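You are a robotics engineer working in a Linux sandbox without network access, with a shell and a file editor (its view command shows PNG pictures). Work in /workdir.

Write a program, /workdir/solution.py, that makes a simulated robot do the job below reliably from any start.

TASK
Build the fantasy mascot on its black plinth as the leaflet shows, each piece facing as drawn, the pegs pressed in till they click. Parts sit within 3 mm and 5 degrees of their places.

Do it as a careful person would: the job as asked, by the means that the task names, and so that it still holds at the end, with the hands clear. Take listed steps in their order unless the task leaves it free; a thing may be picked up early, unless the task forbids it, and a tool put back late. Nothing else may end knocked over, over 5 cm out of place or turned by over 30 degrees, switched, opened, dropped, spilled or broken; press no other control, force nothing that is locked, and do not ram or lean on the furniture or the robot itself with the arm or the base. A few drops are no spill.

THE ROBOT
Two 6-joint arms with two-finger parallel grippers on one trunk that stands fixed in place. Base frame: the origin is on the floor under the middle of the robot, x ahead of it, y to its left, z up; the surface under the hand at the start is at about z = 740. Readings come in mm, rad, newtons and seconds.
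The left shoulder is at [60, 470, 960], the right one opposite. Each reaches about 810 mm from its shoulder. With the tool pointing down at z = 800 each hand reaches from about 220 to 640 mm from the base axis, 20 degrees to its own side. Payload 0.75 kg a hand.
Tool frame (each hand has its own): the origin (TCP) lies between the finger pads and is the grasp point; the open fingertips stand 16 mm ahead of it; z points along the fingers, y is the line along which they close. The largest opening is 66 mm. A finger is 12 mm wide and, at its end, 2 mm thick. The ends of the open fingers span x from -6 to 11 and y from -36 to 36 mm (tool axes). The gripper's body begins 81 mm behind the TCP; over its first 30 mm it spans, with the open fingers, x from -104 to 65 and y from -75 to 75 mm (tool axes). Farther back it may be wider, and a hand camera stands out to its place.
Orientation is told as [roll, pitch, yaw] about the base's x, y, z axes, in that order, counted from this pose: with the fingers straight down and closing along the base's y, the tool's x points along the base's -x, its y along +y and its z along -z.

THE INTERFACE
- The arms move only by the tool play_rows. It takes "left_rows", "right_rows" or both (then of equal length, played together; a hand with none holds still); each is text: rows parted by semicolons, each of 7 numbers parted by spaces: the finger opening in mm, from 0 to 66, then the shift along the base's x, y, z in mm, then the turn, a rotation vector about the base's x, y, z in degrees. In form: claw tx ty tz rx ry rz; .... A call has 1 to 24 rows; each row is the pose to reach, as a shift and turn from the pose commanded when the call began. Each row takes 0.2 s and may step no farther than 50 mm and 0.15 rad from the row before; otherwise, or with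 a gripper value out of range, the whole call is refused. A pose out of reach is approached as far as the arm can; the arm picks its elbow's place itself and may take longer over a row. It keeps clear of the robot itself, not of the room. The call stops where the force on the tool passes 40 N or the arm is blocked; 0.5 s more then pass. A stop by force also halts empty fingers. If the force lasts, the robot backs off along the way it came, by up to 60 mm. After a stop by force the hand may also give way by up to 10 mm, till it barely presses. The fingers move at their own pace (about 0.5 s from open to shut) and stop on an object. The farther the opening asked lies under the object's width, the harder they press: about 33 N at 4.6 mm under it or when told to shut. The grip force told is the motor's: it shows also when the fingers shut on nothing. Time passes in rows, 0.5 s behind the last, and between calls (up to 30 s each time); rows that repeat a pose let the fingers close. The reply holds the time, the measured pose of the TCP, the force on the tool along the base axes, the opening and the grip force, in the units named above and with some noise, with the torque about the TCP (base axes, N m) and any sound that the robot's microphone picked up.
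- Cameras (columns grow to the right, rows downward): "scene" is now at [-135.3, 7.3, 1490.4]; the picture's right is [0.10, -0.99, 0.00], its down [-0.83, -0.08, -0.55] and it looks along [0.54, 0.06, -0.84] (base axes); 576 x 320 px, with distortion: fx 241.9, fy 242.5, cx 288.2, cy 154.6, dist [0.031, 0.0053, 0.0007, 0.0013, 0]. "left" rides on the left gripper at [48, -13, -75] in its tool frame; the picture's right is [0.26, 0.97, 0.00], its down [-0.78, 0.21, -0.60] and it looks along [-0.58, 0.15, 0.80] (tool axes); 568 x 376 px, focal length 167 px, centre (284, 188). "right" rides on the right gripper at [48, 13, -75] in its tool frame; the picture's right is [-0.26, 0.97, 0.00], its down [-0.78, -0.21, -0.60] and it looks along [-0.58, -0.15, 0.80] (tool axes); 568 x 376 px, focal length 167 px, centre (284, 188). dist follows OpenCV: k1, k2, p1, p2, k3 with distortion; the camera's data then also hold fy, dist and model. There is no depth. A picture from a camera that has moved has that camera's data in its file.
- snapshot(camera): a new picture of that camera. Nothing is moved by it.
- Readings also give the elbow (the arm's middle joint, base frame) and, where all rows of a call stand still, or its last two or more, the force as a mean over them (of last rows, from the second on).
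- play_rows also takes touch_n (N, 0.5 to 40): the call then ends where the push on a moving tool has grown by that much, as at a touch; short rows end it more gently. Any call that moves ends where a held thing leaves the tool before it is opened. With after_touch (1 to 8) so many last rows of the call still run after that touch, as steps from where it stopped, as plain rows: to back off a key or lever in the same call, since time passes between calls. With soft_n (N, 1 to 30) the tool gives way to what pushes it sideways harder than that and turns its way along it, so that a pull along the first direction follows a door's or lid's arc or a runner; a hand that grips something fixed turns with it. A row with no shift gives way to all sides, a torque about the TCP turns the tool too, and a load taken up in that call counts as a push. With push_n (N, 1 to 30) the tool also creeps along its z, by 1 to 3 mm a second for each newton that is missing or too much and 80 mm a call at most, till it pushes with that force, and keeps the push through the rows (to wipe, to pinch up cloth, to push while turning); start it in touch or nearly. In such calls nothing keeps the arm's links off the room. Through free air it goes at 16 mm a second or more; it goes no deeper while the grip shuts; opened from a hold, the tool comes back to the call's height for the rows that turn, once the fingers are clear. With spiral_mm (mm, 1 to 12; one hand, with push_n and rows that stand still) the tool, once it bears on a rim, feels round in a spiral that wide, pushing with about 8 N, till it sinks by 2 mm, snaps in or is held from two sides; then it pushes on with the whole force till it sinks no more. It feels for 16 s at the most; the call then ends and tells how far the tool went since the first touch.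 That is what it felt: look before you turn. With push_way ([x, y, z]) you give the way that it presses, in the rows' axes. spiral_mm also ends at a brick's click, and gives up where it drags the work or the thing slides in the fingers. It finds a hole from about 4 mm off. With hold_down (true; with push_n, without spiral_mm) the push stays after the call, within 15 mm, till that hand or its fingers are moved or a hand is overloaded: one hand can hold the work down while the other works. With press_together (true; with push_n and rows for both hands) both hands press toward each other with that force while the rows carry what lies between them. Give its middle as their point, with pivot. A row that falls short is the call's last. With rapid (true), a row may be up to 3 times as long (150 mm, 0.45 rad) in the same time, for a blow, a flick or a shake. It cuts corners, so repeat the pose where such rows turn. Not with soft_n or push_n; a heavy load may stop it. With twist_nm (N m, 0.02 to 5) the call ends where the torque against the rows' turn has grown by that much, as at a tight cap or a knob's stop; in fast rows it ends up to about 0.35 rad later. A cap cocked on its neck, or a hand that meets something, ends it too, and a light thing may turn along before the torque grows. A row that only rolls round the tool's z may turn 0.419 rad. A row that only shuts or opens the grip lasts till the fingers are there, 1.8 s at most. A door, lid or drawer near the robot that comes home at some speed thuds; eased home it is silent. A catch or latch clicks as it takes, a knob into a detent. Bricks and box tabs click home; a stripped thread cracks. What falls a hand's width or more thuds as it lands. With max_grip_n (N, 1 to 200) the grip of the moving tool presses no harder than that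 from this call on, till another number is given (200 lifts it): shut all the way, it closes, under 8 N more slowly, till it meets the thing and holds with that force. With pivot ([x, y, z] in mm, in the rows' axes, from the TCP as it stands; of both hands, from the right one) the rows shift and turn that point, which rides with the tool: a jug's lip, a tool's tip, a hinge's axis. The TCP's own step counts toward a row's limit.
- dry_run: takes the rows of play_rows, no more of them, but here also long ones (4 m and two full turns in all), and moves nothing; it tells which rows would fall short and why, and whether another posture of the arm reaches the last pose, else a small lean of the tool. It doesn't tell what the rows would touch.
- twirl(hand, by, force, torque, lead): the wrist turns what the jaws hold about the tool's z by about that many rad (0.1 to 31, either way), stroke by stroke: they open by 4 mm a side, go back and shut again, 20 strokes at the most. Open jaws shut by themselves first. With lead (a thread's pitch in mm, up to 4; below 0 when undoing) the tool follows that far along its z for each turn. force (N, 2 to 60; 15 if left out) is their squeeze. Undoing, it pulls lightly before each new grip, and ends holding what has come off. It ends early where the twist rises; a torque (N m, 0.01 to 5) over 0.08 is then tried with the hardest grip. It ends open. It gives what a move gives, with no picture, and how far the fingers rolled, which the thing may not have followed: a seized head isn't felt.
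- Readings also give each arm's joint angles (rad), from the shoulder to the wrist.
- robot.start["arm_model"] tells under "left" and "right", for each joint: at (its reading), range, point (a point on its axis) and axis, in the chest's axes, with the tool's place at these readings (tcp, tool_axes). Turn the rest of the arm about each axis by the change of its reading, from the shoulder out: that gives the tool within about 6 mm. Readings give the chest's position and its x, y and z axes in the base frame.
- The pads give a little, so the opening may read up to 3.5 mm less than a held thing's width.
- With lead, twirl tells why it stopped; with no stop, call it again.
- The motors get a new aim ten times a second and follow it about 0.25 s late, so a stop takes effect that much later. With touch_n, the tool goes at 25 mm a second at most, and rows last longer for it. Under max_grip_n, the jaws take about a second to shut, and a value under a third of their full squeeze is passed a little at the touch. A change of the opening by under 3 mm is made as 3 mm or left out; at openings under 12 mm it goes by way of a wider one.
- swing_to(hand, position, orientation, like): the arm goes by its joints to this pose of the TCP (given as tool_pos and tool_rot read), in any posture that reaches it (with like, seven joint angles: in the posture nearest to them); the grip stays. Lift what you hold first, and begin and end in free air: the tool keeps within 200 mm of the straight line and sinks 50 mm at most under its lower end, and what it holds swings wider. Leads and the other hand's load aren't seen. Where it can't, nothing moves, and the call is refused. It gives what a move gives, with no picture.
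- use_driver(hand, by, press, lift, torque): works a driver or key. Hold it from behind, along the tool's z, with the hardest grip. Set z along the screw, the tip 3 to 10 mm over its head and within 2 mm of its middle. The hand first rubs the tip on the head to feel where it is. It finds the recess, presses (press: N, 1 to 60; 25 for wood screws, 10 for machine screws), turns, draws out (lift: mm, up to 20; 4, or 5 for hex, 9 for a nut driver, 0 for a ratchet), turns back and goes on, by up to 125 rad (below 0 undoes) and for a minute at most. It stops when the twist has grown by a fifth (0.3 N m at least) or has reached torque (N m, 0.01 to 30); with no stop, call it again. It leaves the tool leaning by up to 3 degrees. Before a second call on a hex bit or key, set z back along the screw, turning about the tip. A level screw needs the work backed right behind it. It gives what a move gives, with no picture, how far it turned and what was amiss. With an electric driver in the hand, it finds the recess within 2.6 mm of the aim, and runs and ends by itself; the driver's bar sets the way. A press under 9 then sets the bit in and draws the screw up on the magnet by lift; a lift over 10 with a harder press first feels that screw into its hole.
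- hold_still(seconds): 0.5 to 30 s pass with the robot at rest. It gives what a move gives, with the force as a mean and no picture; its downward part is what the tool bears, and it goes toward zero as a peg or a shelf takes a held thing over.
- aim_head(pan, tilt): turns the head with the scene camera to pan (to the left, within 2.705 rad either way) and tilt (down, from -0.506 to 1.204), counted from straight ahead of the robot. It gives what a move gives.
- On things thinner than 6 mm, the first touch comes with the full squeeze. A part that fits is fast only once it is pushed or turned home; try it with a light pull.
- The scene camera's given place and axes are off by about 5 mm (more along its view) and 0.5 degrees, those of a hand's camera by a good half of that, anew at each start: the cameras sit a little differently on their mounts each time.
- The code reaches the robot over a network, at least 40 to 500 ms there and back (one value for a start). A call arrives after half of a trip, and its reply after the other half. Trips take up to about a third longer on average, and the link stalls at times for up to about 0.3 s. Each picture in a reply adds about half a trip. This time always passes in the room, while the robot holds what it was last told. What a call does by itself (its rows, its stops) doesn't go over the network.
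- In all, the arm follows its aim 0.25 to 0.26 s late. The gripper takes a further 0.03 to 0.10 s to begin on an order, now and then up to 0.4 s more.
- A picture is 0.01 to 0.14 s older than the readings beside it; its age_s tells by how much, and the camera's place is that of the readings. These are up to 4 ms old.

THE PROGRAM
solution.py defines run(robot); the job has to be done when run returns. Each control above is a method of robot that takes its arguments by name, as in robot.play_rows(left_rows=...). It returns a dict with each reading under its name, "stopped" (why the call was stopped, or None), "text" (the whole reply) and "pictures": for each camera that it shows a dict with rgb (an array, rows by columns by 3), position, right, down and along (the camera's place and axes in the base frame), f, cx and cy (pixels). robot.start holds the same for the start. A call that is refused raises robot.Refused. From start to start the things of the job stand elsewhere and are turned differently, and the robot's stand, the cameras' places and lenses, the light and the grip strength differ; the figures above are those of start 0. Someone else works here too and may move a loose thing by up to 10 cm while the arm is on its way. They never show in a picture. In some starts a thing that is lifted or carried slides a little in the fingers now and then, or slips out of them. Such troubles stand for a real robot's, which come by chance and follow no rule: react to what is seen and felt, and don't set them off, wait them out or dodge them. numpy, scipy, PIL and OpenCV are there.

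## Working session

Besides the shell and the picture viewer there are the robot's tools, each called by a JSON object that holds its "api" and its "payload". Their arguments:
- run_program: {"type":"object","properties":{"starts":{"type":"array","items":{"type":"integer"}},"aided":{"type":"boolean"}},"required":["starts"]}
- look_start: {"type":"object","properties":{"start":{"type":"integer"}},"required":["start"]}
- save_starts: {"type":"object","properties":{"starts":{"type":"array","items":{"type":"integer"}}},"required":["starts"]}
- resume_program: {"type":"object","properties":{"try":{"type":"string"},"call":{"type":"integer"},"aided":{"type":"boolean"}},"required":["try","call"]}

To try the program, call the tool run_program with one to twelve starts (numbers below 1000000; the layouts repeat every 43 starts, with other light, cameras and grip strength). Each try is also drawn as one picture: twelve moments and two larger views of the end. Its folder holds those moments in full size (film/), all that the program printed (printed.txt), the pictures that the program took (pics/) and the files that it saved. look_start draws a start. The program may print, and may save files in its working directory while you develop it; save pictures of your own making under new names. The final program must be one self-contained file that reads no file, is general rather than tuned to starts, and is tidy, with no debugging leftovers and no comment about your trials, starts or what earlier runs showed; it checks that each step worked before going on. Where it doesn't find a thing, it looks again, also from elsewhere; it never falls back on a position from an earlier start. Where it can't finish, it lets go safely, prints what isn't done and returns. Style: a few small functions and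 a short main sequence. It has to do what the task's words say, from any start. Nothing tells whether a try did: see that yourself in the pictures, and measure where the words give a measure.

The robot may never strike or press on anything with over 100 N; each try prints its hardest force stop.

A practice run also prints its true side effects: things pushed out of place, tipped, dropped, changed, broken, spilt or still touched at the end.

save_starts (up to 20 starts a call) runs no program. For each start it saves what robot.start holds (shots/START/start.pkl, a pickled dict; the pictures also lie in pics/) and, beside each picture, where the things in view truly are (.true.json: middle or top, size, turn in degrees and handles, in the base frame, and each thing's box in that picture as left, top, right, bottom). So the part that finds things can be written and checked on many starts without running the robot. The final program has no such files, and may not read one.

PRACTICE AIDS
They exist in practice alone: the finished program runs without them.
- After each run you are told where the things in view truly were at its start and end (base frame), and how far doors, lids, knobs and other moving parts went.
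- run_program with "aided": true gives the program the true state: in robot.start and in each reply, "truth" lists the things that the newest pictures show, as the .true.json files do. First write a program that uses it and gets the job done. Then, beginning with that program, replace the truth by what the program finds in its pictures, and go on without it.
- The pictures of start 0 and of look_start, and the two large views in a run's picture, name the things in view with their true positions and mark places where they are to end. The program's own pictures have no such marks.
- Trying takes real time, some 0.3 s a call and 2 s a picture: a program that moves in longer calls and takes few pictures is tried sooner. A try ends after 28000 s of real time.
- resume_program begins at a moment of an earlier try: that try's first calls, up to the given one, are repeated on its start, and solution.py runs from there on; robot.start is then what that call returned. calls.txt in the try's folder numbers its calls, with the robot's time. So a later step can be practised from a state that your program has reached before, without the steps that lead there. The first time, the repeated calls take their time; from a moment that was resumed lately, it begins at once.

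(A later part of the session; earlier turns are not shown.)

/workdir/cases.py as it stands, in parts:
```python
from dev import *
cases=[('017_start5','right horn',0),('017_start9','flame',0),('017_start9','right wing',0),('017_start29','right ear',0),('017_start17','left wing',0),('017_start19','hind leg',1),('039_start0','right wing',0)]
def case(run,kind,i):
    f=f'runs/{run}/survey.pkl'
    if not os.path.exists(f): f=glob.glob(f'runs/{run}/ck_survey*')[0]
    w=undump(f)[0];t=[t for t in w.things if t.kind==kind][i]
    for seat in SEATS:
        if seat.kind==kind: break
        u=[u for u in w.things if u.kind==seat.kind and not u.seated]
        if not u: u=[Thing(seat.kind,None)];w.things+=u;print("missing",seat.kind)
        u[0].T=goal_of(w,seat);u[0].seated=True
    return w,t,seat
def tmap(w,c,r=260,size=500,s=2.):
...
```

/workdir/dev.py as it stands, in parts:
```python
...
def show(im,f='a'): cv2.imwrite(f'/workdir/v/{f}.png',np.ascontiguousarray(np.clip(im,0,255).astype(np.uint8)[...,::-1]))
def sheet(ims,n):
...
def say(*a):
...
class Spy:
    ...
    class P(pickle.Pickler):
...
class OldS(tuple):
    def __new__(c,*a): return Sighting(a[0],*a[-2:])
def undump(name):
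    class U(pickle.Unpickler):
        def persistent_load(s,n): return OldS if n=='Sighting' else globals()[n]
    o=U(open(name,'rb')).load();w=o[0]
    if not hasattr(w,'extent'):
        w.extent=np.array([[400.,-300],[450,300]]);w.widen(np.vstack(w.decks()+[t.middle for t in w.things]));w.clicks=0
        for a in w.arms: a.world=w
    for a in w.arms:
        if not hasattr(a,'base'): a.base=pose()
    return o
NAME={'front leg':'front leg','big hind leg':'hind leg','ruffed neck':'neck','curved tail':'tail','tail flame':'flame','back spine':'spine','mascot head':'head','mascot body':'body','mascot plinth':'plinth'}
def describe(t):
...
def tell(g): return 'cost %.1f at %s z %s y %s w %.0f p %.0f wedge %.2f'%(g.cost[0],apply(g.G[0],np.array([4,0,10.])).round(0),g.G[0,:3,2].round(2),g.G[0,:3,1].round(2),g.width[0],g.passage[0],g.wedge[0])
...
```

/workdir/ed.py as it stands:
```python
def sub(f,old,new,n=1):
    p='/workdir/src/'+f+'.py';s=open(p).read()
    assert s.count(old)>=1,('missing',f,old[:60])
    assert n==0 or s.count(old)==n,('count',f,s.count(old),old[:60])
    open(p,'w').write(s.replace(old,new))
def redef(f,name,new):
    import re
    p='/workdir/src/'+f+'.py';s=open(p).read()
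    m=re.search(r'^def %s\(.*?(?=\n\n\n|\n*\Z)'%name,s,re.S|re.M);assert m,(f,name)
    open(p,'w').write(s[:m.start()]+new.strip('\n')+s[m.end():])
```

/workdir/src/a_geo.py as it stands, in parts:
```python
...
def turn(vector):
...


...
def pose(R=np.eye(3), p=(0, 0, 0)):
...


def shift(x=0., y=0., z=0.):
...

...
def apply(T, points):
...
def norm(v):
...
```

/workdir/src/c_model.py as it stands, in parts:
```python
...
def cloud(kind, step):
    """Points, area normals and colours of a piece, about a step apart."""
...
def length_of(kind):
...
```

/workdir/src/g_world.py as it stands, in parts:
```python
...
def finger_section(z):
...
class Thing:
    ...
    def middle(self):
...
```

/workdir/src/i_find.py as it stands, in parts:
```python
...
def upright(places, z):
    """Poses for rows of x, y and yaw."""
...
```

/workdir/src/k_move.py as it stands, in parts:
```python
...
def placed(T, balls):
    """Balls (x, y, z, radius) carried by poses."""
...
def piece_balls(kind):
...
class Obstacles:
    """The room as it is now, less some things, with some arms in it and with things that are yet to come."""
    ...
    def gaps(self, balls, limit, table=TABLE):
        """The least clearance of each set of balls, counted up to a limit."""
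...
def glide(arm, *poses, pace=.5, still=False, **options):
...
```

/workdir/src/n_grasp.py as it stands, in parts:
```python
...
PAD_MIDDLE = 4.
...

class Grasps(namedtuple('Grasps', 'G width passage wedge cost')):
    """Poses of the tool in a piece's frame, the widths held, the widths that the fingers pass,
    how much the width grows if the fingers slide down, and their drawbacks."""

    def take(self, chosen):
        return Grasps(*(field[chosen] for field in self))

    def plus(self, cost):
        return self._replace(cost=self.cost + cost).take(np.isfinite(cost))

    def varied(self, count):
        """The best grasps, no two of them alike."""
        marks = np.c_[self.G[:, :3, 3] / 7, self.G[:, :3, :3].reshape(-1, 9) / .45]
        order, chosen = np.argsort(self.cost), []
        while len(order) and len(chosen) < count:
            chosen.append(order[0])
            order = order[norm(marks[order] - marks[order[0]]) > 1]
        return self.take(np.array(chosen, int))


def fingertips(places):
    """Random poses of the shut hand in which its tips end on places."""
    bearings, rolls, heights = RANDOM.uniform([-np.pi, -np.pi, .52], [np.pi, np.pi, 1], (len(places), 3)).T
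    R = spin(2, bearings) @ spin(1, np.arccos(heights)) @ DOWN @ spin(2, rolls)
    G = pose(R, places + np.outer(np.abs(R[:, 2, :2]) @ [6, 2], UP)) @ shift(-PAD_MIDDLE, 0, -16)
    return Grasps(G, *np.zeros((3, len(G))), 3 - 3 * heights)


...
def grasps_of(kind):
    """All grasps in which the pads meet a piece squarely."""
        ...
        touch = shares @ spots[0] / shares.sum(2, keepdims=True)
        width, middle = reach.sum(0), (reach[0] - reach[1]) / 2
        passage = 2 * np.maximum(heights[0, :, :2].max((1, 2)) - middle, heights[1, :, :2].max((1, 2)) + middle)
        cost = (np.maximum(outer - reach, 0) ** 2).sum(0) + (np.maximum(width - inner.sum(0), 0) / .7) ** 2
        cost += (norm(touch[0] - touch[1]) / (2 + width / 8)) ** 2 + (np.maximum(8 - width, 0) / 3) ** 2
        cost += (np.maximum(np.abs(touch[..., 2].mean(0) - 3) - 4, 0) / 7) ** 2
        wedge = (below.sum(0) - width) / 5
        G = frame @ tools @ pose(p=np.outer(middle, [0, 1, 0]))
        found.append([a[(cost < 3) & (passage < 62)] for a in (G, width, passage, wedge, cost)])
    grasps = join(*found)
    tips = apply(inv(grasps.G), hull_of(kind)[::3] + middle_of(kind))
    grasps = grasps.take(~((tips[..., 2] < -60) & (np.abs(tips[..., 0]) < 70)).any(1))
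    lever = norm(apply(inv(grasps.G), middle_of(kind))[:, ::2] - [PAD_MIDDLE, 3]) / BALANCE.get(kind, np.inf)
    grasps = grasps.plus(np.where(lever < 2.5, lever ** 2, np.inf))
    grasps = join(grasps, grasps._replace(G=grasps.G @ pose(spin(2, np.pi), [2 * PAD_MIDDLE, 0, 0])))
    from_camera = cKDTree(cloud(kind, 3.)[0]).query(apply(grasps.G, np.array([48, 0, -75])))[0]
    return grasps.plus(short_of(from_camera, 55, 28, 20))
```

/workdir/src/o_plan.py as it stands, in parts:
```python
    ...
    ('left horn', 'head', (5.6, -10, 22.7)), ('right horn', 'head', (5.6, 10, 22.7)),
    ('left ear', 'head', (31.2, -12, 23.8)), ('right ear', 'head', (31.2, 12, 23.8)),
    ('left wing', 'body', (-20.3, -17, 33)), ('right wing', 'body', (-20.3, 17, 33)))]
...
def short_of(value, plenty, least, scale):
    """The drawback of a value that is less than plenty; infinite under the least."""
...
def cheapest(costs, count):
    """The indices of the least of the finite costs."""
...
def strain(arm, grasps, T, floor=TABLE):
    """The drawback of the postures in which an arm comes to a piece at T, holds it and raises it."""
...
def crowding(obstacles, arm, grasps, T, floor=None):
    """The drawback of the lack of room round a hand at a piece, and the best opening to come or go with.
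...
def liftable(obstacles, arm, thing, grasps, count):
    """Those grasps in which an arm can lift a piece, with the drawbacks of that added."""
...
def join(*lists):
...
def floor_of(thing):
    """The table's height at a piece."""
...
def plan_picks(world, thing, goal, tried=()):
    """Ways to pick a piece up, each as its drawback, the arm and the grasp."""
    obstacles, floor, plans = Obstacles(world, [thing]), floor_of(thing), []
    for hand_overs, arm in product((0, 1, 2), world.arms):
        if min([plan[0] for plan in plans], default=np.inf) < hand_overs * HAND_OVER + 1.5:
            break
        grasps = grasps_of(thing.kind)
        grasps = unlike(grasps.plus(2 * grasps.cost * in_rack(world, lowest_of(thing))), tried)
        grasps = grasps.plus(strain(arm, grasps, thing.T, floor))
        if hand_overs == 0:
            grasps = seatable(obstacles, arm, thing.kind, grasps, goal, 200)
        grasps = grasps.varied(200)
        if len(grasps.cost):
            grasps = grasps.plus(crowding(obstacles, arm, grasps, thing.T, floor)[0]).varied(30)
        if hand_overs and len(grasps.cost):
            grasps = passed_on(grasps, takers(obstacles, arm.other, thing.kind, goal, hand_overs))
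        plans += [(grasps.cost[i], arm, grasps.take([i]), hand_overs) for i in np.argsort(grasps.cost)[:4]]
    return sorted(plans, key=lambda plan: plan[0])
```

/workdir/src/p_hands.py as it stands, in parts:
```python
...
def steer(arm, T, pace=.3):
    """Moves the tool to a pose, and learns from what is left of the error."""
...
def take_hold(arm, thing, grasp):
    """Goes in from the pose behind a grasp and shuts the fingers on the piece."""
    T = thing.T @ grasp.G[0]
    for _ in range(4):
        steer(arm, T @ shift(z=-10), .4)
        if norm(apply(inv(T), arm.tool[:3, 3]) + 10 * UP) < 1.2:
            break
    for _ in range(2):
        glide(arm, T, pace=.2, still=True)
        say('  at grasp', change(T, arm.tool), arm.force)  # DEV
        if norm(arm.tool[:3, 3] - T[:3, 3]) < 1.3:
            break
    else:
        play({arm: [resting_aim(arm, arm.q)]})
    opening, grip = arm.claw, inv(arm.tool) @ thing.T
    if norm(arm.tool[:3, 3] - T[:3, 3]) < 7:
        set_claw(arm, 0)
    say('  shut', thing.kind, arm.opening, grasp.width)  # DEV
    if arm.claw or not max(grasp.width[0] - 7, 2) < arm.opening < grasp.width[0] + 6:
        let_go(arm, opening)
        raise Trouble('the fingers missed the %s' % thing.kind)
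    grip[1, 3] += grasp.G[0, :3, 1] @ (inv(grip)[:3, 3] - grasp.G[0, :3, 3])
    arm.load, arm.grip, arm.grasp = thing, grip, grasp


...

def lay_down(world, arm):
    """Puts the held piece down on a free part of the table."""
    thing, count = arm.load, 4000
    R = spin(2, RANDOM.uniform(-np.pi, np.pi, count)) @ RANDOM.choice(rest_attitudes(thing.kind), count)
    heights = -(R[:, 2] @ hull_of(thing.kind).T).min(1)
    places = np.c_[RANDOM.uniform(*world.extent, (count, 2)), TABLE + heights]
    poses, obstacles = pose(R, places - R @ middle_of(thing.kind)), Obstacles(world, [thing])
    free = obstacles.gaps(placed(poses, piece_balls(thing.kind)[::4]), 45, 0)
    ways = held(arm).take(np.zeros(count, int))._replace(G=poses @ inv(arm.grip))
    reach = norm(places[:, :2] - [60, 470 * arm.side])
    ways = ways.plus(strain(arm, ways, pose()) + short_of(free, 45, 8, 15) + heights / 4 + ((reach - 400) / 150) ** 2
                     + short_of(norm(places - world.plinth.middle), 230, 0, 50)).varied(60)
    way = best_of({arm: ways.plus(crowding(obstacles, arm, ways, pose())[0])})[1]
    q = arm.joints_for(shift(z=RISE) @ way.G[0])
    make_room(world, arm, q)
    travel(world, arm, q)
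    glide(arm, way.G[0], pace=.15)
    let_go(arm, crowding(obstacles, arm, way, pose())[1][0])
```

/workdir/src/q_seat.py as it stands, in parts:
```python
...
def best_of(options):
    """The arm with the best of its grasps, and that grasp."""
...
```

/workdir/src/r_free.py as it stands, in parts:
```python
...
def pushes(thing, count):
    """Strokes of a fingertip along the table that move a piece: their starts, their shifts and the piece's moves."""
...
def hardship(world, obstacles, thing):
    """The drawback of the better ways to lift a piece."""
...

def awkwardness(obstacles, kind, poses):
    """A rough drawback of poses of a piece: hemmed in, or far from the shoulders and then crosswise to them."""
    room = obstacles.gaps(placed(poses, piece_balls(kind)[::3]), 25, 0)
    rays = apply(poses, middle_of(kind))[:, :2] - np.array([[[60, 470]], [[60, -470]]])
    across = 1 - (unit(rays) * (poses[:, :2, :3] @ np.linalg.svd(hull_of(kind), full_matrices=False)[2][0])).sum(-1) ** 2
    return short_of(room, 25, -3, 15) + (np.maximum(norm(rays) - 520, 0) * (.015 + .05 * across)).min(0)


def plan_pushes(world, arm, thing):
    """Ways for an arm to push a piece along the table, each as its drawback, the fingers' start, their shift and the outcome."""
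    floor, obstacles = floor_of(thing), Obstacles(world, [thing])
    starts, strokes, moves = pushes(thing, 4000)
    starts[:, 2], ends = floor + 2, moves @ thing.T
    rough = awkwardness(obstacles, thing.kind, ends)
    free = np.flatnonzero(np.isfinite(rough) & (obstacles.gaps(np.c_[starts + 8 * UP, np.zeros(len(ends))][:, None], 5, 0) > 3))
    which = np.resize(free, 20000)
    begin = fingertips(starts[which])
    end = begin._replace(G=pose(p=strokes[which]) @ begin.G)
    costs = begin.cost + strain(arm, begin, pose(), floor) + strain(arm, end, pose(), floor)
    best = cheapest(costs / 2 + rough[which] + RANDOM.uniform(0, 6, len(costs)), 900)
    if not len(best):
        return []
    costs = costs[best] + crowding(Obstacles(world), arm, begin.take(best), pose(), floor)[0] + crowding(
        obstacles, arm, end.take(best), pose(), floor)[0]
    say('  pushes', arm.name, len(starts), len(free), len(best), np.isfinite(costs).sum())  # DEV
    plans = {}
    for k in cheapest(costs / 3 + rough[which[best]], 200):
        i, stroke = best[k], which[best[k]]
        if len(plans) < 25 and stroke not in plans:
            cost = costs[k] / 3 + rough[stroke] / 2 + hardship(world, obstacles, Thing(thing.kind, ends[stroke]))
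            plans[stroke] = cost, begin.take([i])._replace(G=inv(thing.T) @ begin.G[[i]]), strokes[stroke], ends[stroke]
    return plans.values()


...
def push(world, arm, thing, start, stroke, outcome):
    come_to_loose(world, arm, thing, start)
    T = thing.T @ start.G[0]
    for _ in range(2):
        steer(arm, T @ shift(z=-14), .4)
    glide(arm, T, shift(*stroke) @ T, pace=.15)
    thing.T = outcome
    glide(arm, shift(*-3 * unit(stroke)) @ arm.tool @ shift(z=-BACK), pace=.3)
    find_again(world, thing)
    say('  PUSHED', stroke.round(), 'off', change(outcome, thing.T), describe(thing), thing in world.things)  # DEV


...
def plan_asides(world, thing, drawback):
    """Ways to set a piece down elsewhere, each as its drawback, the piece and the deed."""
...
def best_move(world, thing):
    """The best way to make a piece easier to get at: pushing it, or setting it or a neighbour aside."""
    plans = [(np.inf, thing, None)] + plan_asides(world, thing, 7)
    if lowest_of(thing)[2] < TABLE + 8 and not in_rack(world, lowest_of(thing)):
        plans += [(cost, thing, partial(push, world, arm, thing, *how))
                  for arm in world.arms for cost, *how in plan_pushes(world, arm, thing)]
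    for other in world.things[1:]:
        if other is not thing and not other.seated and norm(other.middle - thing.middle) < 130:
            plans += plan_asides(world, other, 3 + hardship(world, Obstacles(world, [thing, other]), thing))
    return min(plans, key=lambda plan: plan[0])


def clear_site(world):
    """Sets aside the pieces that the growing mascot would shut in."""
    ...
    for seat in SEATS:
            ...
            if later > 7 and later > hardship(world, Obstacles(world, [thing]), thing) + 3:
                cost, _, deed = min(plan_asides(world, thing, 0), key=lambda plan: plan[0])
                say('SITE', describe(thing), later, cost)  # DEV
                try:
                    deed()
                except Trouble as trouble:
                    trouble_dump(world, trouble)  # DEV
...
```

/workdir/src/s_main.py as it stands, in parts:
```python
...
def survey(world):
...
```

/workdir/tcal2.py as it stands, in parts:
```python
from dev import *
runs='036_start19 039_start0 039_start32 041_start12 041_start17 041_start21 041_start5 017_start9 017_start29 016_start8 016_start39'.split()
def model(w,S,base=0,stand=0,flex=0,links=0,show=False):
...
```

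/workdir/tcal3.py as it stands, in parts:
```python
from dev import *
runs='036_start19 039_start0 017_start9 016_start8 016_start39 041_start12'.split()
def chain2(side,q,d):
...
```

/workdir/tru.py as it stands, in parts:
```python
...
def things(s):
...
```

View /workdir/v/a.png

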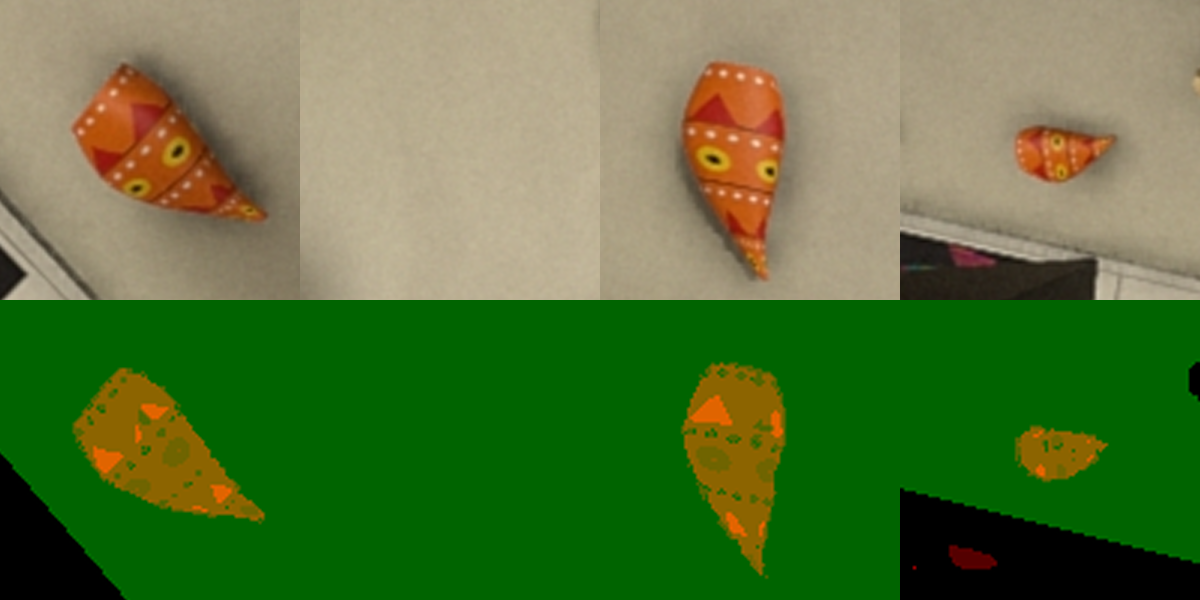

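```bash
cd /workdir; python3 - <<'E'
from ed import *
sub('n_grasp',"""'G width passage wedge cost')):
    \"\"\"Poses of the tool in a piece's frame, the widths held, the widths that the fingers pass,
    how much the width grows if the fingers slide down, and their drawbacks.\"\"\"""","""'G width passage wedge cost skew')):
    \"\"\"Poses of the tool in a piece's frame, the widths held, the widths that the fingers pass, how much
    the width grows if the fingers slide down, their drawbacks, and how they are turned off square.\"\"\"""")
sub('n_grasp',"*np.zeros((3, len(G))), 3 - 3 * heights)","*np.zeros((3, len(G))), 3 - 3 * heights, 0 * places)")
sub('n_grasp',"for a in (G, width, passage, wedge, cost)])","for a in (G, width, passage, wedge, cost, 0 * G[:, 0, :3])])")
s=open('src/n_grasp.py').read()
s+='''

def about_pads(turns):
    return pose(turn(turns), [PAD_MIDDLE, 0, 10]) @ shift(-PAD_MIDDLE, 0, -10)


@lru_cache
def pinches_of(kind):
    """The square grasps, and skewed ones that are good enough to carry a piece a little way."""
    square = grasps_of(kind)
    odds = np.exp(-square.cost) / square.width ** 2
    grasps = square.take(RANDOM.choice(len(odds), 24000, p=odds / odds.sum()))
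    skew = RANDOM.uniform(-.6, .6, (len(grasps.G), 3)) * [1, 0, 1]
    G, passage = grasps.G @ about_pads(skew), []
    for some in np.split(G, 40):
        x, y, z = apply(inv(some), cloud(kind, 1 + length_of(kind) / 40)[0]).T
        x0, x1 = finger_section(z)[:2]
        passage += list(2 * (np.abs(y) * (x > x0 - 2) * (x < x1 + 2) * (z < 18)).max(0))
    passage = np.maximum(passage, grasps.passage)
    costs = 2 + (norm(skew) / .2) ** 2 + ((passage - grasps.passage) / 6) ** 2 + short_of(62 - passage, 0, 0, 1)
    return join(square, grasps._replace(G=G, passage=passage, skew=skew).plus(costs))
'''
open('src/n_grasp.py','w').write(s)
sub('p_hands',"arm.load, arm.grip, arm.grasp = thing, grip, grasp","arm.load, arm.grip, arm.grasp = thing, about_pads(.8 * grasp.skew[0]) @ grip, grasp")
sub('r_free',"grasps_of(thing.kind)","pinches_of(thing.kind)",0)
sub('r_free',"starts[:, 2], ends = floor + 2,","starts[:, 2], ends = floor + 2.5,")
sub('r_free',"""    glide(arm, T, shift(*stroke) @ T, pace=.15)
""","""    glide(arm, T, shift(*stroke) @ T, pace=.15)
    steer(arm, shift(*stroke) @ T)
""")
sub('r_free',"""                cost, _, deed = min(plan_asides(world, thing, 0), key=lambda plan: plan[0])
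                say('SITE', describe(thing), later, cost)  # DEV
                try:
                    deed()
""","""                cost, _, deed = min(plan_asides(world, thing, 0), key=lambda plan: plan[0], default=(0, 0, tuple))
                say('SITE', describe(thing), later, cost)  # DEV
                try:
                    deed()
""")
s=open('dev.py').read()
s=s.replace("return OldS if n=='Sighting' else globals()[n]","return {'Sighting':OldS,'Grasps':OldG}.get(n) or globals()[n]")
s=s.replace("def undump(name):","class OldG(tuple):\n    def __new__(c,*a): return Grasps(*(a+(0*a[0][:,0,:3],))[:6])\ndef undump(name):")
open('dev.py','w').write(s)
E
cat > t3.py <<'E'
from cases import *
for k in ('hind leg','right wing','left ear','flame','body'):
    t0=time.time();g=grasps_of(k);t1=time.time();p=pinches_of(k);print(k,len(g.cost),len(p.cost),'%.1f %.1f s'%(t1-t0,time.time()-t1))
def rep(w,t):
    o=Obstacles(w,[t]);out=[]
    for G in(grasps_of,pinches_of):
        L={a:liftable(o,a,t,G(t.kind),200) for a in w.arms}
        try: a,g=best_of(L);out.append('%s %s skew %s'%(a.name,tell(g),np.degrees(g.skew[0]).round()))
        except Trouble: out.append('none')
    if out[0]=='none' or float(out[0].split()[2])>6: print(' ',t.kind,t.middle.round(),'\n     ','\n      '.join(out))
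for run in('041_start12','041_start21','041_start17'):
    w=undump(f'runs/{run}/survey.pkl')[0];print(run)
    for t in w.things[1:]: rep(w,t)
for c in cases:
    w,t,seat=case(*c);print(c);rep(w,t)
E
time python3 t3.py
```

```text
hind leg 6190 29264 0.3 2.8 s
right wing 2514 26003 0.7 3.9 s
left ear 1728 25664 0.3 1.5 s
flame 5944 29685 0.3 2.4 s
body 637 2085 0.4 4.4 s
041_start12
  right wing [634.  21. 753.] 
      none
      none
  hind leg [708. 329. 755.] 
      left cost 10.7 at [-5.  1.  4.] z [ 0.52 -0.84  0.18] y [-0.85 -0.5   0.14] w 32 p 34 wedge 0.01 skew [ 0. -0.  0.]
      left cost 6.2 at [-2.  3. 53.] z [ 0.48 -0.86  0.17] y [-0.87 -0.44  0.23] w 39 p 40 wedge 0.14 skew [12.  0. -2.]
  left ear [616. -55. 752.] 
      none
      right cost 13.1 at [ -3.   0. -10.] z [-0.84  0.49  0.24] y [-0.49 -0.87  0.07] w 5 p 10 wedge 0.00 skew [30. -0. -4.]
041_start21
  right wing [ 584. -102.  748.] 
      none
      right cost 8.9 at [ -0.   0. -10.] z [-0.33 -0.91  0.23] y [ 0.94 -0.3   0.17] w 7 p 11 wedge 0.00 skew [20.  0.  5.]
  hind leg [662. 125. 750.] 
      none
      none
  tail [645. 178. 748.] 
      left cost 11.7 at [ 8.  3. 15.] z [-0.46 -0.84 -0.3 ] y [-0.81  0.26  0.53] w 15 p 16 wedge -0.03 skew [ 0. -0. -0.]
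      left cost 11.7 at [ 8.  3. 15.] z [-0.46 -0.84 -0.3 ] y [-0.81  0.26  0.53] w 15 p 16 wedge -0.03 skew [ 0. -0. -0.]
041_start17
  left wing [615. -82. 748.] 
      none
      none
  tail [592. 334. 750.] 
      left cost 11.6 at [ -0.   3. -14.] z [-0.   -0.87  0.5 ] y [ 1. -0. -0.] w 8 p 8 wedge 0.00 skew [ 0. -0. -0.]
      left cost 11.6 at [ -0.   3. -14.] z [-0.   -0.87  0.5 ] y [ 1. -0. -0.] w 8 p 8 wedge 0.00 skew [ 0. -0. -0.]
missing hind leg
('017_start5', 'right horn', 0)
  right horn [ 653. -237.  745.] 
      none
      none
('017_start9', 'flame', 0)
  flame [540.  -8. 746.] 
      none
      none
('017_start9', 'right wing', 0)
  right wing [ 582. -308.  747.] 
      none
      none
missing head
('017_start29', 'right ear', 0)
  right ear [ 596. -230.  745.] 
      none
      none
missing front leg
missing front leg
missing spine
missing left horn
('017_start17', 'left wing', 0)
  left wing [614. -81. 748.] 
      none
      none
('017_start19', 'hind leg', 1)
  hind leg [638. 168. 751.] 
      left cost 11.4 at [-6. -3.  3.] z [0.04 0.97 0.26] y [ 0.99 -0.   -0.16] w 35 p 35 wedge 0.05 skew [-0. -0.  0.]
      left cost 11.4 at [-6. -3.  3.] z [0.04 0.97 0.26] y [ 0.99 -0.   -0.16] w 35 p 35 wedge 0.05 skew [-0. -0.  0.]
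('039_start0', 'right wing', 0)
  right wing [ 666. -233.  748.] 
      none
      right cost 6.8 at [ -0.   2. -14.] z [-0.21 -0.68  0.7 ] y [ 0.97 -0.23  0.06] w 7 p 10 wedge 0.00 skew [12. -0. -7.]
real	1m15.912s
user	1m13.825s
sys	0m1.897s
```

```bash
cd /workdir; cat > t3.py <<'E'
from cases import *
C=[]
for run,k,i in(('041_start12','right wing',0),('041_start21','hind leg',0),('041_start21','tail',0),('041_start17','left wing',0)):
    w=undump(f'runs/{run}/survey.pkl')[0];C.append((w,[t for t in w.things if t.kind==k][i]))
C+=[case(*c)[:2] for c in cases[:4]+cases[5:6]]
if __name__=='__main__':
  ims=[]
  for w,t in C:
    o=Obstacles(w,[t]);print(t.kind,t.middle.round());ims.append(tmap(w,t.middle,130,300))
    for a in w.arms:
        t0=time.time();g=pinches_of(t.kind);g=g.plus(strain(a,g,t.T,floor_of(t)));n=len(g.cost)
        if not n: continue
        g=g.take(np.argsort(g.cost)[:4000]);c=np.concatenate([crowding(o,a,g.take(slice(i,i+500)),t.T,floor_of(t))[0] for i in range(0,len(g.cost),500)]);h=g.plus(c)
        print('   ',a.name,n,len(h.cost),'%.1f s'%(time.time()-t0),*([tell(b),np.degrees(b.skew[0]).round(),'crowd %.1f'%c[np.argmin(g.cost+c)]] if len(h.cost) and (b:=h.take([h.cost.argmin()])) else []))
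  show(sheet(ims,5))
E
time python3 t3.py
```

```text
missing hind leg
missing head
right wing [634.  21. 753.]
hind leg [662. 125. 750.]
tail [645. 178. 748.]
    left 172 9 1.3 s cost 11.7 at [ 8.  3. 15.] z [-0.46 -0.84 -0.3 ] y [-0.81  0.26  0.53] w 15 p 16 wedge -0.03 [ 0. -0. -0.] crowd 8.3
left wing [615. -82. 748.]
right horn [ 653. -237.  745.]
    right 223 0 0.8 s
flame [540.  -8. 746.]
    left 88 0 2.8 s
    right 34 0 0.2 s
right wing [ 582. -308.  747.]
    right 1660 10 0.7 s cost 21.0 at [ -0.   0. -12.] z [ 0.45 -0.33  0.83] y [0.28 0.93 0.22] w 7 p 11 wedge 0.00 [19.  0. -8.] crowd 9.1
right ear [ 596. -230.  745.]
    right 862 0 3.6 s
hind leg [638. 168. 751.]
    left 111 14 0.2 s cost 11.4 at [-6. -3.  3.] z [0.04 0.97 0.26] y [ 0.99 -0.   -0.16] w 35 p 35 wedge 0.05 [-0. -0.  0.] crowd 8.9
real	0m26.317s
user	0m26.380s
sys	0m1.147s
```

View /workdir/v/a.png

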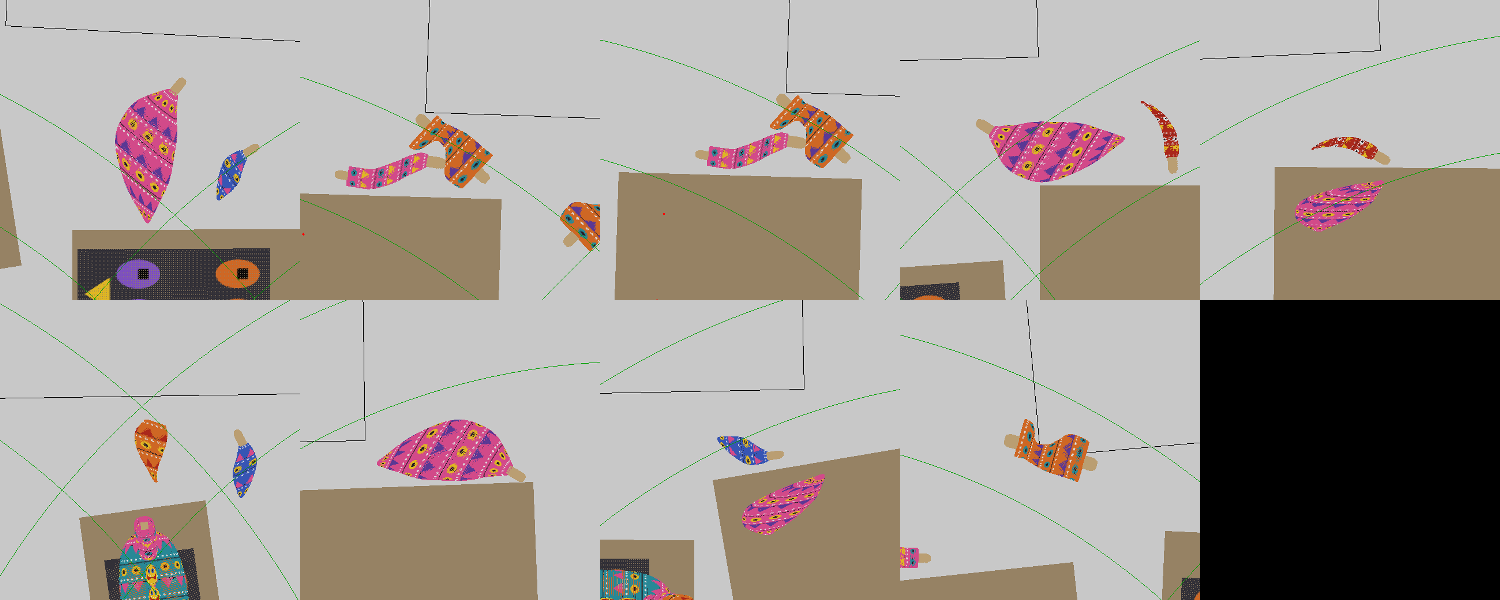

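```bash
cd /workdir; cat > t4.py <<'E'
from cases import *
import dev
dev.say=lambda *a:0
def simulate(w,t,n=5,size=300):
    ims=[];c0=t.middle
    for k in range(n):
        t0=time.time();h=hardship(w,Obstacles(w,[t]),t);cost,who,deed=best_move(w,t)
        print('  hardship %.1f best %.1f'%(h,cost),deed and(deed.func.__name__,deed.args[1].name,who.kind),'%.0f s'%(time.time()-t0),flush=True)
        im=tmap(w,c0,130,size);P=lambda p:tuple(np.round(np.array([c0[1]-p[1],c0[0]-p[0]])*size/260+size/2).astype(int).tolist())
        if deed and deed.func is push:
            _,arm,_,start,stroke,out=deed.args;tip=apply(t.T@start.G[0],np.array([4,0,16.]));cv2.arrowedLine(im,P(tip),P(tip+stroke),(255,0,0),2);t.T=out
        ims.append(im)
        if not deed or deed.func is set_aside and who is t: break
        if deed.func is set_aside: w.things.remove(who)
    return ims+[ims[0]*0]*(n-len(ims))
if __name__=='__main__':
  ims=[]
  for run,k,i in(('041_start12','right wing',0),('041_start21','hind leg',0),('041_start17','left wing',0)):
    w=undump(f'runs/{run}/survey.pkl')[0];print(run);ims+=simulate(w,[t for t in w.things if t.kind==k][i])
  show(sheet(ims,5))
E
time python3 t4.py
```

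```text
041_start12
  hardship 30.0 best 35.2 ('push', 'left', 'right wing') 10 s
  hardship 30.0 best 38.1 ('push', 'right', 'right wing') 2 s
  hardship 30.0 best 35.0 ('push', 'left', 'right wing') 3 s
  hardship 30.0 best 45.7 ('set_aside', 'right', 'left ear') 2 s
  hardship 30.0 best 34.9 ('push', 'right', 'right wing') 2 s
041_start21
  hardship 30.0 best 34.8 ('push', 'left', 'hind leg') 10 s
  hardship 30.0 best 25.3 ('push', 'left', 'hind leg') 4 s
  hardship 18.2 best 21.9 ('push', 'left', 'hind leg') 3 s
  hardship 12.7 best 11.6 ('push', 'right', 'hind leg') 7 s
  hardship 4.1 best 8.1 ('push', 'left', 'hind leg') 8 s
041_start17
  hardship 30.0 best 22.2 ('push', 'right', 'left wing') 10 s
  hardship 17.9 best 18.0 ('push', 'right', 'left wing') 6 s
  hardship 15.0 best 18.2 ('push', 'right', 'left wing') 6 s
  hardship 14.8 best 19.2 ('set_aside', 'right', 'right horn') 6 s
  hardship 14.8 best 19.4 ('push', 'right', 'left wing') 7 s
real	1m27.381s
user	1m28.006s
sys	0m1.208s
```

View /workdir/v/a.png

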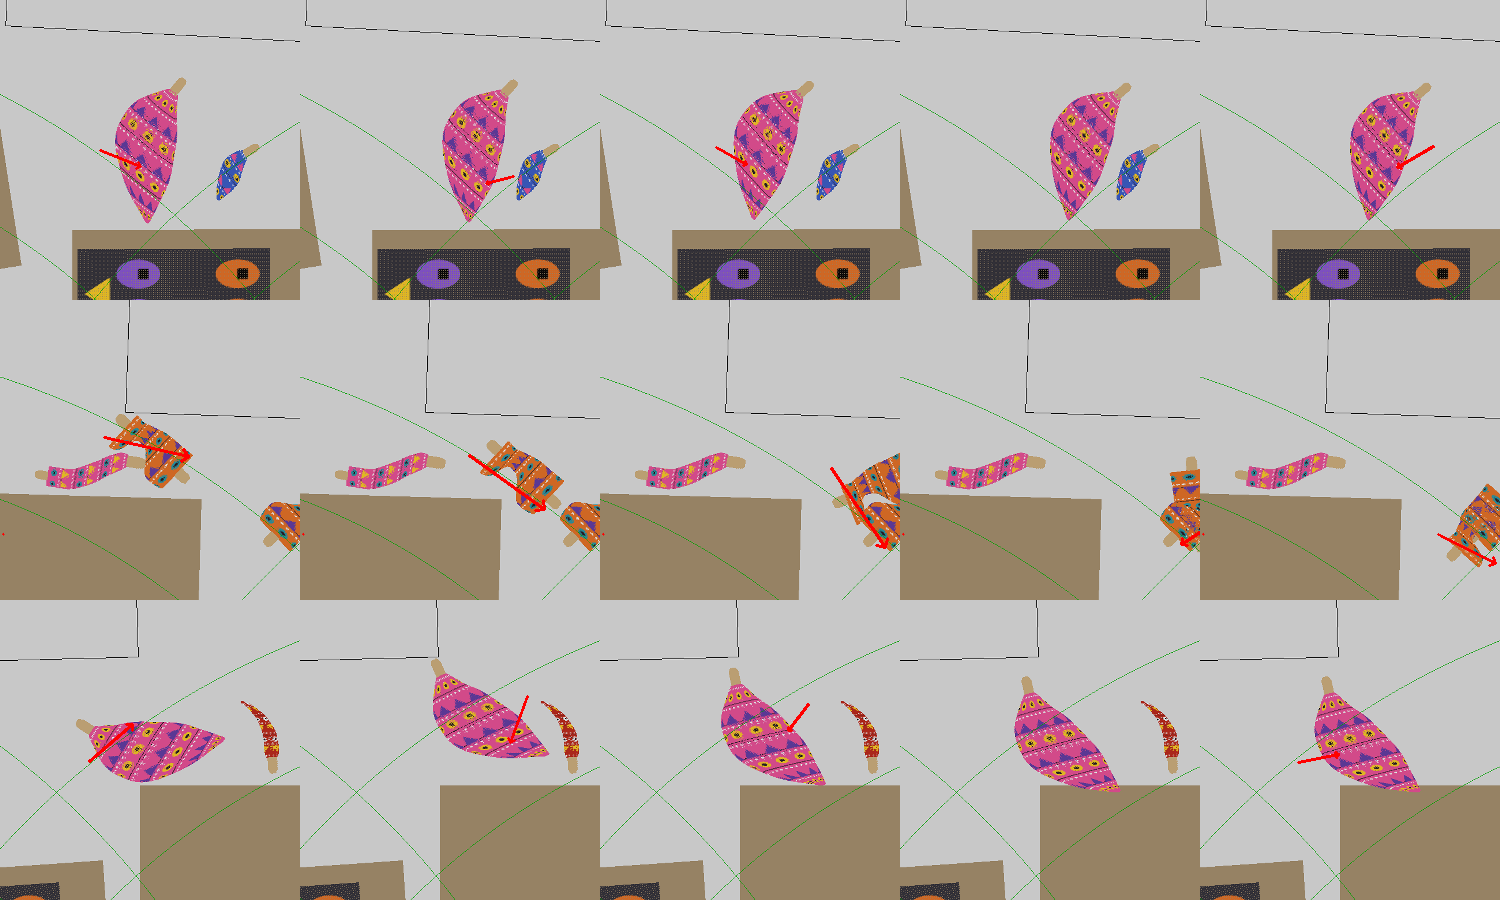

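```bash
cd /workdir; for r in 039_start0 039_start32 041_start17 041_start21 041_start12; do echo $r; grep -A7 -E "PLAN (left|right) wing" runs/$r/say.txt | grep -E "PLAN|at grasp|shut|TROUBLE" | sed -E 's/  +/ /g' | cut -c1-230 | head -14; done; python3 - <<'E'
from dev import *
p=cloud('right wing',1.)[0];m=p.mean(0);U=np.linalg.svd(p-m,full_matrices=False)[2];q=(p-m)@U.T;print(U)
for x in range(-65,66,10):
    s=q[abs(q[:,0]-x)<.7]
    if len(s): print(x,'width %.1f..%.1f'%(s[:,1].min(),s[:,1].max()),'thick %.1f..%.1f'%(s[:,2].min(),s[:,2].max()),'edge heights %.1f %.1f'%(s[s[:,1].argmin(),2],s[s[:,1].argmax(),2]))
E
```

```text
039_start0
[2079 313] PLAN left wing (-20, -17, 32.4) right 1 cost 8.4 at [ 6. -12. 40.] z [ 0.08 -0.99 -0.12] y [-0.95 -0.12 0.3 ] w 53 p 54 wedge -0.24 left wing [ 468.4 -433. 753.2] yaw -51 tilt 89 low 739.3
[2102 314] at grasp [-0.5 1.1 -0.5] mm [-0.1 -0.1 0. ] deg [-0.7 -0.3 -2.7]
[2103 314] at grasp [ 0.3 0.6 -0.5] mm [-0. 0. 0.] deg [-2.6 -0.7 -0.8]
[2105 314] shut left wing 50.7 [52.762]
039_start32
[3099 661] PLAN left wing (-20, -17, 32.4) right 1 cost 9.7 at [ 12. -16. 52.] z [ 0.37 -0.76 0.54] y [ 0.9 0.16 -0.4 ] w 53 p 54 wedge -0.01 left wing [ 601. -340.3 752.6] yaw 9 tilt 78 low 734.4
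[3124 662] at grasp [-1.2 0.3 1.6] mm [ 0.1 -0. 0.1] deg [ 4.9 2.9 -1.4]
[3125 662] at grasp [-0.1 -0.6 1. ] mm [ 0. -0. 0.1] deg [ 0.1 0.4 -1.9]
[3127 662] shut left wing 49.6 [52.503]
[3596 761] PLAN right wing (-20, 17, 32.4) right 2 cost 26.5 at [ -0. -3. -11.] z [-0. -0.97 0.26] y [-1. 0. 0.] w 6 p 7 wedge 0.00 right wing [ 509.9 -375.2 754. ] yaw 95 tilt 106 low 734.7
[3604 764] TROUBLE 1915 a pose is out of reach ['fill', 'place', 'fetch', 'pick', 'take_hold', 'steer', 'glide', 'straight']
[3623 767] PLAN right wing (-20, 17, 32.4) right 2 cost 28.6 at [ -0. -3. -11.] z [-0. -0.97 0.26] y [ 1. -0. -0.] w 6 p 7 wedge 0.00 right wing [ 517. -379.8 741.5] yaw 77 tilt 113 low 734.2
[3633 767] at grasp [ 1.1 -0.2 -2.8] mm [-0.1 -0.1 0.3] deg [-4.8 -1.4 1.7]
[3634 767] at grasp [ 0.7 0. -2.7] mm [ 0.1 -0.1 -0.1] deg [-7.2 -1.4 5.2]
[3637 767] shut right wing 5.8 [6.25]
041_start17
[500 82] PLAN left wing (np.float64(-19.800000000000008), np.float64(-17.0), np.float64(119.80000000000007)) right 1 burden 15.5 cost 20.8 at [ 4. -8. 35.] z [-0.14 -0.64 -0.76] y [-0.96 -0.1 0.26] w 51 p 54 wedge -0.28 left wing 
[525 83] at grasp [-1.2 -2.8 -2. ] mm [ 0.2 -0.4 -0.1] deg [11.7 6.3 -2.5]
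[527 83] at grasp [-1.7 -2.4 -2.2] mm [ 0.1 -0.5 -0.3] deg [ 4.2 2. -0.7]
[530 83] shut left wing 0.0 [51.411]
[534 83] TROUBLE 257 the fingers missed the left wing ['run', 'fetch', 'pick', 'take_hold']
[554 91] PLAN left wing (np.float64(-19.800000000000008), np.float64(-17.0), np.float64(119.80000000000007)) right 1 burden 12.0 cost 18.3 at [ 4. -8. 35.] z [-0.14 -0.64 -0.76] y [-0.96 -0.1 0.26] w 51 p 54 wedge -0.28 left wing 
[576 91] at grasp [-2.5 -2.6 -2.3] mm [ 0.5 -0.3 0.1] deg [ 5.4 3. -0.5]
[578 91] at grasp [-1.9 -2.5 -2.2] mm [ 0.3 -0.2 0.4] deg [-10.3 -5.7 2.1]
[581 91] shut left wing 0.0 [51.411]
[585 91] TROUBLE 276 the fingers missed the left wing ['run', 'fetch', 'pick', 'take_hold']
[602 97] PLAN left wing (np.float64(-19.800000000000008), np.float64(-17.0), np.float64(119.80000000000007)) right 1 burden 13.9 cost 21.2 at [ 4. -8. 35.] z [-0.14 -0.64 -0.76] y [-0.96 -0.1 0.26] w 51 p 54 wedge -0.28 left wing 
[621 97] at grasp [-1.8 -0.8 -2.4] mm [-0.2 -0.1 -0. ] deg [-0.4 -0.8 -1.1]
[623 97] at grasp [-2. -1.3 -1.6] mm [ 0.1 -0.2 0.1] deg [10.7 5.2 -0.7]
[626 97] shut left wing 0.0 [51.411]
041_start21
[501 80] PLAN right wing (np.float64(-19.80000000000002), np.float64(17.0), np.float64(119.79999999999995)) right 1 burden 1.5 cost 6.8 at [ -0. 2. -13.] z [-0. -0.5 0.87] y [ 1. -0. -0.] w 7 p 7 wedge 0.00 right wing [ 588.5 -101
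[516 80] at grasp [-1. 0.7 -0.7] mm [-0.2 0. 0.1] deg [-8.5 -2.2 0.4]
[517 80] at grasp [-1.8 -0.2 -1.1] mm [ 0.1 -0.1 -0.1] deg [-10.8 -3.4 -1.1]
[520 80] shut right wing 6.0 [7.]
041_start12
[[ 0.53   0.303  0.792]
 [ 0.848 -0.173 -0.501]
 [ 0.014 -0.937  0.349]]
-65 width 2.4..17.6 thick -6.2..3.1 edge heights -0.2 -5.1
-55 width -16.1..17.1 thick -4.4..4.7 edge heights -0.0 0.6
-45 width -24.6..17.6 thick -3.5..5.0 edge heights 0.6 1.3
-35 width -29.2..19.3 thick -3.4..5.0 edge heights -0.1 1.5
-25 width -31.7..20.2 thick -3.4..4.9 edge heights -0.3 1.6
-15 width -31.4..20.1 thick -3.4..4.7 edge heights -0.8 1.5
-5 width -28.9..19.6 thick -3.3..4.3 edge heights -1.1 1.4
5 width -25.2..19.1 thick -3.1..3.9 edge heights -0.7 1.2
15 width -20.8..17.6 thick -2.9..3.5 edge heights -0.7 1.0
25 width -15.2..14.4 thick -2.7..3.2 edge heights -1.3 0.9
35 width -8.2..10.8 thick -2.4..2.4 edge heights -1.3 0.6
45 width -0.9..7.2 thick -1.8..1.5 edge heights -1.0 0.1
```

```bash
cd /workdir; python3 - <<'E'
from ed import *
redef('r_free','hardship','''
def hardship(world, obstacles, thing, source=pinches_of):
    """The drawback of the better ways to lift a piece."""
    costs = [liftable(obstacles, arm, thing, source(thing.kind), 60).cost for arm in world.arms]
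    return np.sort(np.r_[np.concatenate(costs), 30, 30, 30])[:3] @ [.7, .2, .1]
''')
redef('r_free','awkwardness','''
def room_at(obstacles, kind, poses, limit):
    return obstacles.gaps(placed(poses, piece_balls(kind)[::2]), limit, 0)


def outlook(world, obstacles, thing, poses):
    """For poses of a piece, the drawback of the way that is left to a pose from which it is easy to lift."""
    moves = upright(RANDOM.normal(size=(800, 3)) * [45, 45, 1], 0)
    goals = shift(*thing.middle) @ moves @ shift(*-thing.middle) @ thing.T
    goals = goals[room_at(obstacles, thing.kind, goals, 3) > 2][:200]
    drawbacks = [hardship(world, obstacles, Thing(thing.kind, T), grasps_of) for T in goals]
    marks = RANDOM.choice(cloud(thing.kind, 4.)[0], 25)
    ways = cdist(*(apply(T, marks).reshape(-1, 75) / 5 for T in (poses, goals)))
    return (ways / 5 + drawbacks).min(1, initial=40)
''')
redef('r_free','plan_pushes','''
def plan_pushes(world, thing):
    """Ways to push a piece along the table, each as its drawback, the piece and the deed."""
    floor, obstacles = floor_of(thing), Obstacles(world, [thing])
    starts, strokes, moves = pushes(thing, 4000)
    starts[:, 2], ends = floor + 2.5, moves @ thing.T
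    free = np.flatnonzero((room_at(obstacles, thing.kind, ends, 2) > 1.5)
                          & (obstacles.gaps(np.c_[starts + 8 * UP, np.zeros(len(ends))][:, None], 5, 0) > 3))
    rough, which, plans = outlook(world, obstacles, thing, ends), np.resize(free, 40000), {}
    begin = fingertips(starts[which])
    end = begin._replace(G=pose(p=strokes[which]) @ begin.G)
    for arm in world.arms:
        costs = begin.cost + strain(arm, begin, pose(), floor) + strain(arm, end, pose(), floor)
        best = cheapest(costs / 3 + rough[which] + RANDOM.uniform(0, 6, len(costs)), 1500)
        if not len(best):
            continue
        costs = (costs[best] + crowding(Obstacles(world), arm, begin.take(best), pose(), floor)[0]
                 + crowding(obstacles, arm, end.take(best), pose(), floor)[0]) / 3
        say('  pushes', arm.name, len(starts), len(free), len(best), np.isfinite(costs).sum())  # DEV
        for k in cheapest(costs + rough[which[best]], 25):
            i, stroke = best[k], which[best[k]]
            if (arm, stroke) not in plans:
                cost = costs[k] + 2 + min(hardship(world, obstacles, Thing(thing.kind, ends[stroke])), rough[stroke] + 10)
                start = begin.take([i])._replace(G=inv(thing.T) @ begin.G[[i]])
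                plans[arm, stroke] = cost, thing, partial(push, world, arm, thing, start, strokes[stroke], ends[stroke])
    return list(plans.values())
''')
sub('r_free',"""        plans += [(cost, thing, partial(push, world, arm, thing, *how))
                  for arm in world.arms for cost, *how in plan_pushes(world, arm, thing)]
""","""        plans += plan_pushes(world, thing)
""")
sub('p_hands',"obstacles.gaps(placed(poses, piece_balls(thing.kind)[::4]), 45, 0)","room_at(obstacles, thing.kind, poses, 45)")
s=open('src/r_free.py').read()
i=s.index('def room_at');j=s.index('def outlook');f=s[i:j];open('src/r_free.py','w').write(s[:i]+s[j:])
sub('p_hands','def lay_down(',f+'def lay_down(')
E
time python3 t4.py
```

```text
041_start12
  hardship 30.0 best 30.0 ('push', 'left', 'right wing') 14 s
  hardship 30.0 best 26.9 ('push', 'left', 'right wing') 9 s
  hardship 30.0 best 27.8 ('push', 'left', 'right wing') 9 s
  hardship 30.0 best 26.9 ('push', 'left', 'right wing') 8 s
  hardship 30.0 best 29.1 ('push', 'left', 'right wing') 6 s
041_start21
  hardship 30.0 best 12.3 ('push', 'left', 'hind leg') 11 s
  hardship 4.7 best 6.1 ('push', 'left', 'hind leg') 12 s
  hardship 2.2 best 5.6 ('push', 'left', 'hind leg') 13 s
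  hardship 1.7 best 4.3 ('push', 'left', 'hind leg') 11 s
  hardship 1.7 best 4.2 ('push', 'left', 'hind leg') 11 s
041_start17
  hardship 30.0 best 18.3 ('push', 'right', 'left wing') 13 s
  hardship 15.0 best 17.8 ('push', 'right', 'left wing') 9 s
  hardship 14.9 best 19.4 ('set_aside', 'right', 'right horn') 9 s
  hardship 14.9 best 19.6 ('push', 'right', 'left wing') 10 s
  hardship 16.3 best 16.7 ('push', 'right', 'left wing') 9 s
real	2m36.352s
user	2m35.671s
sys	0m2.475s
```

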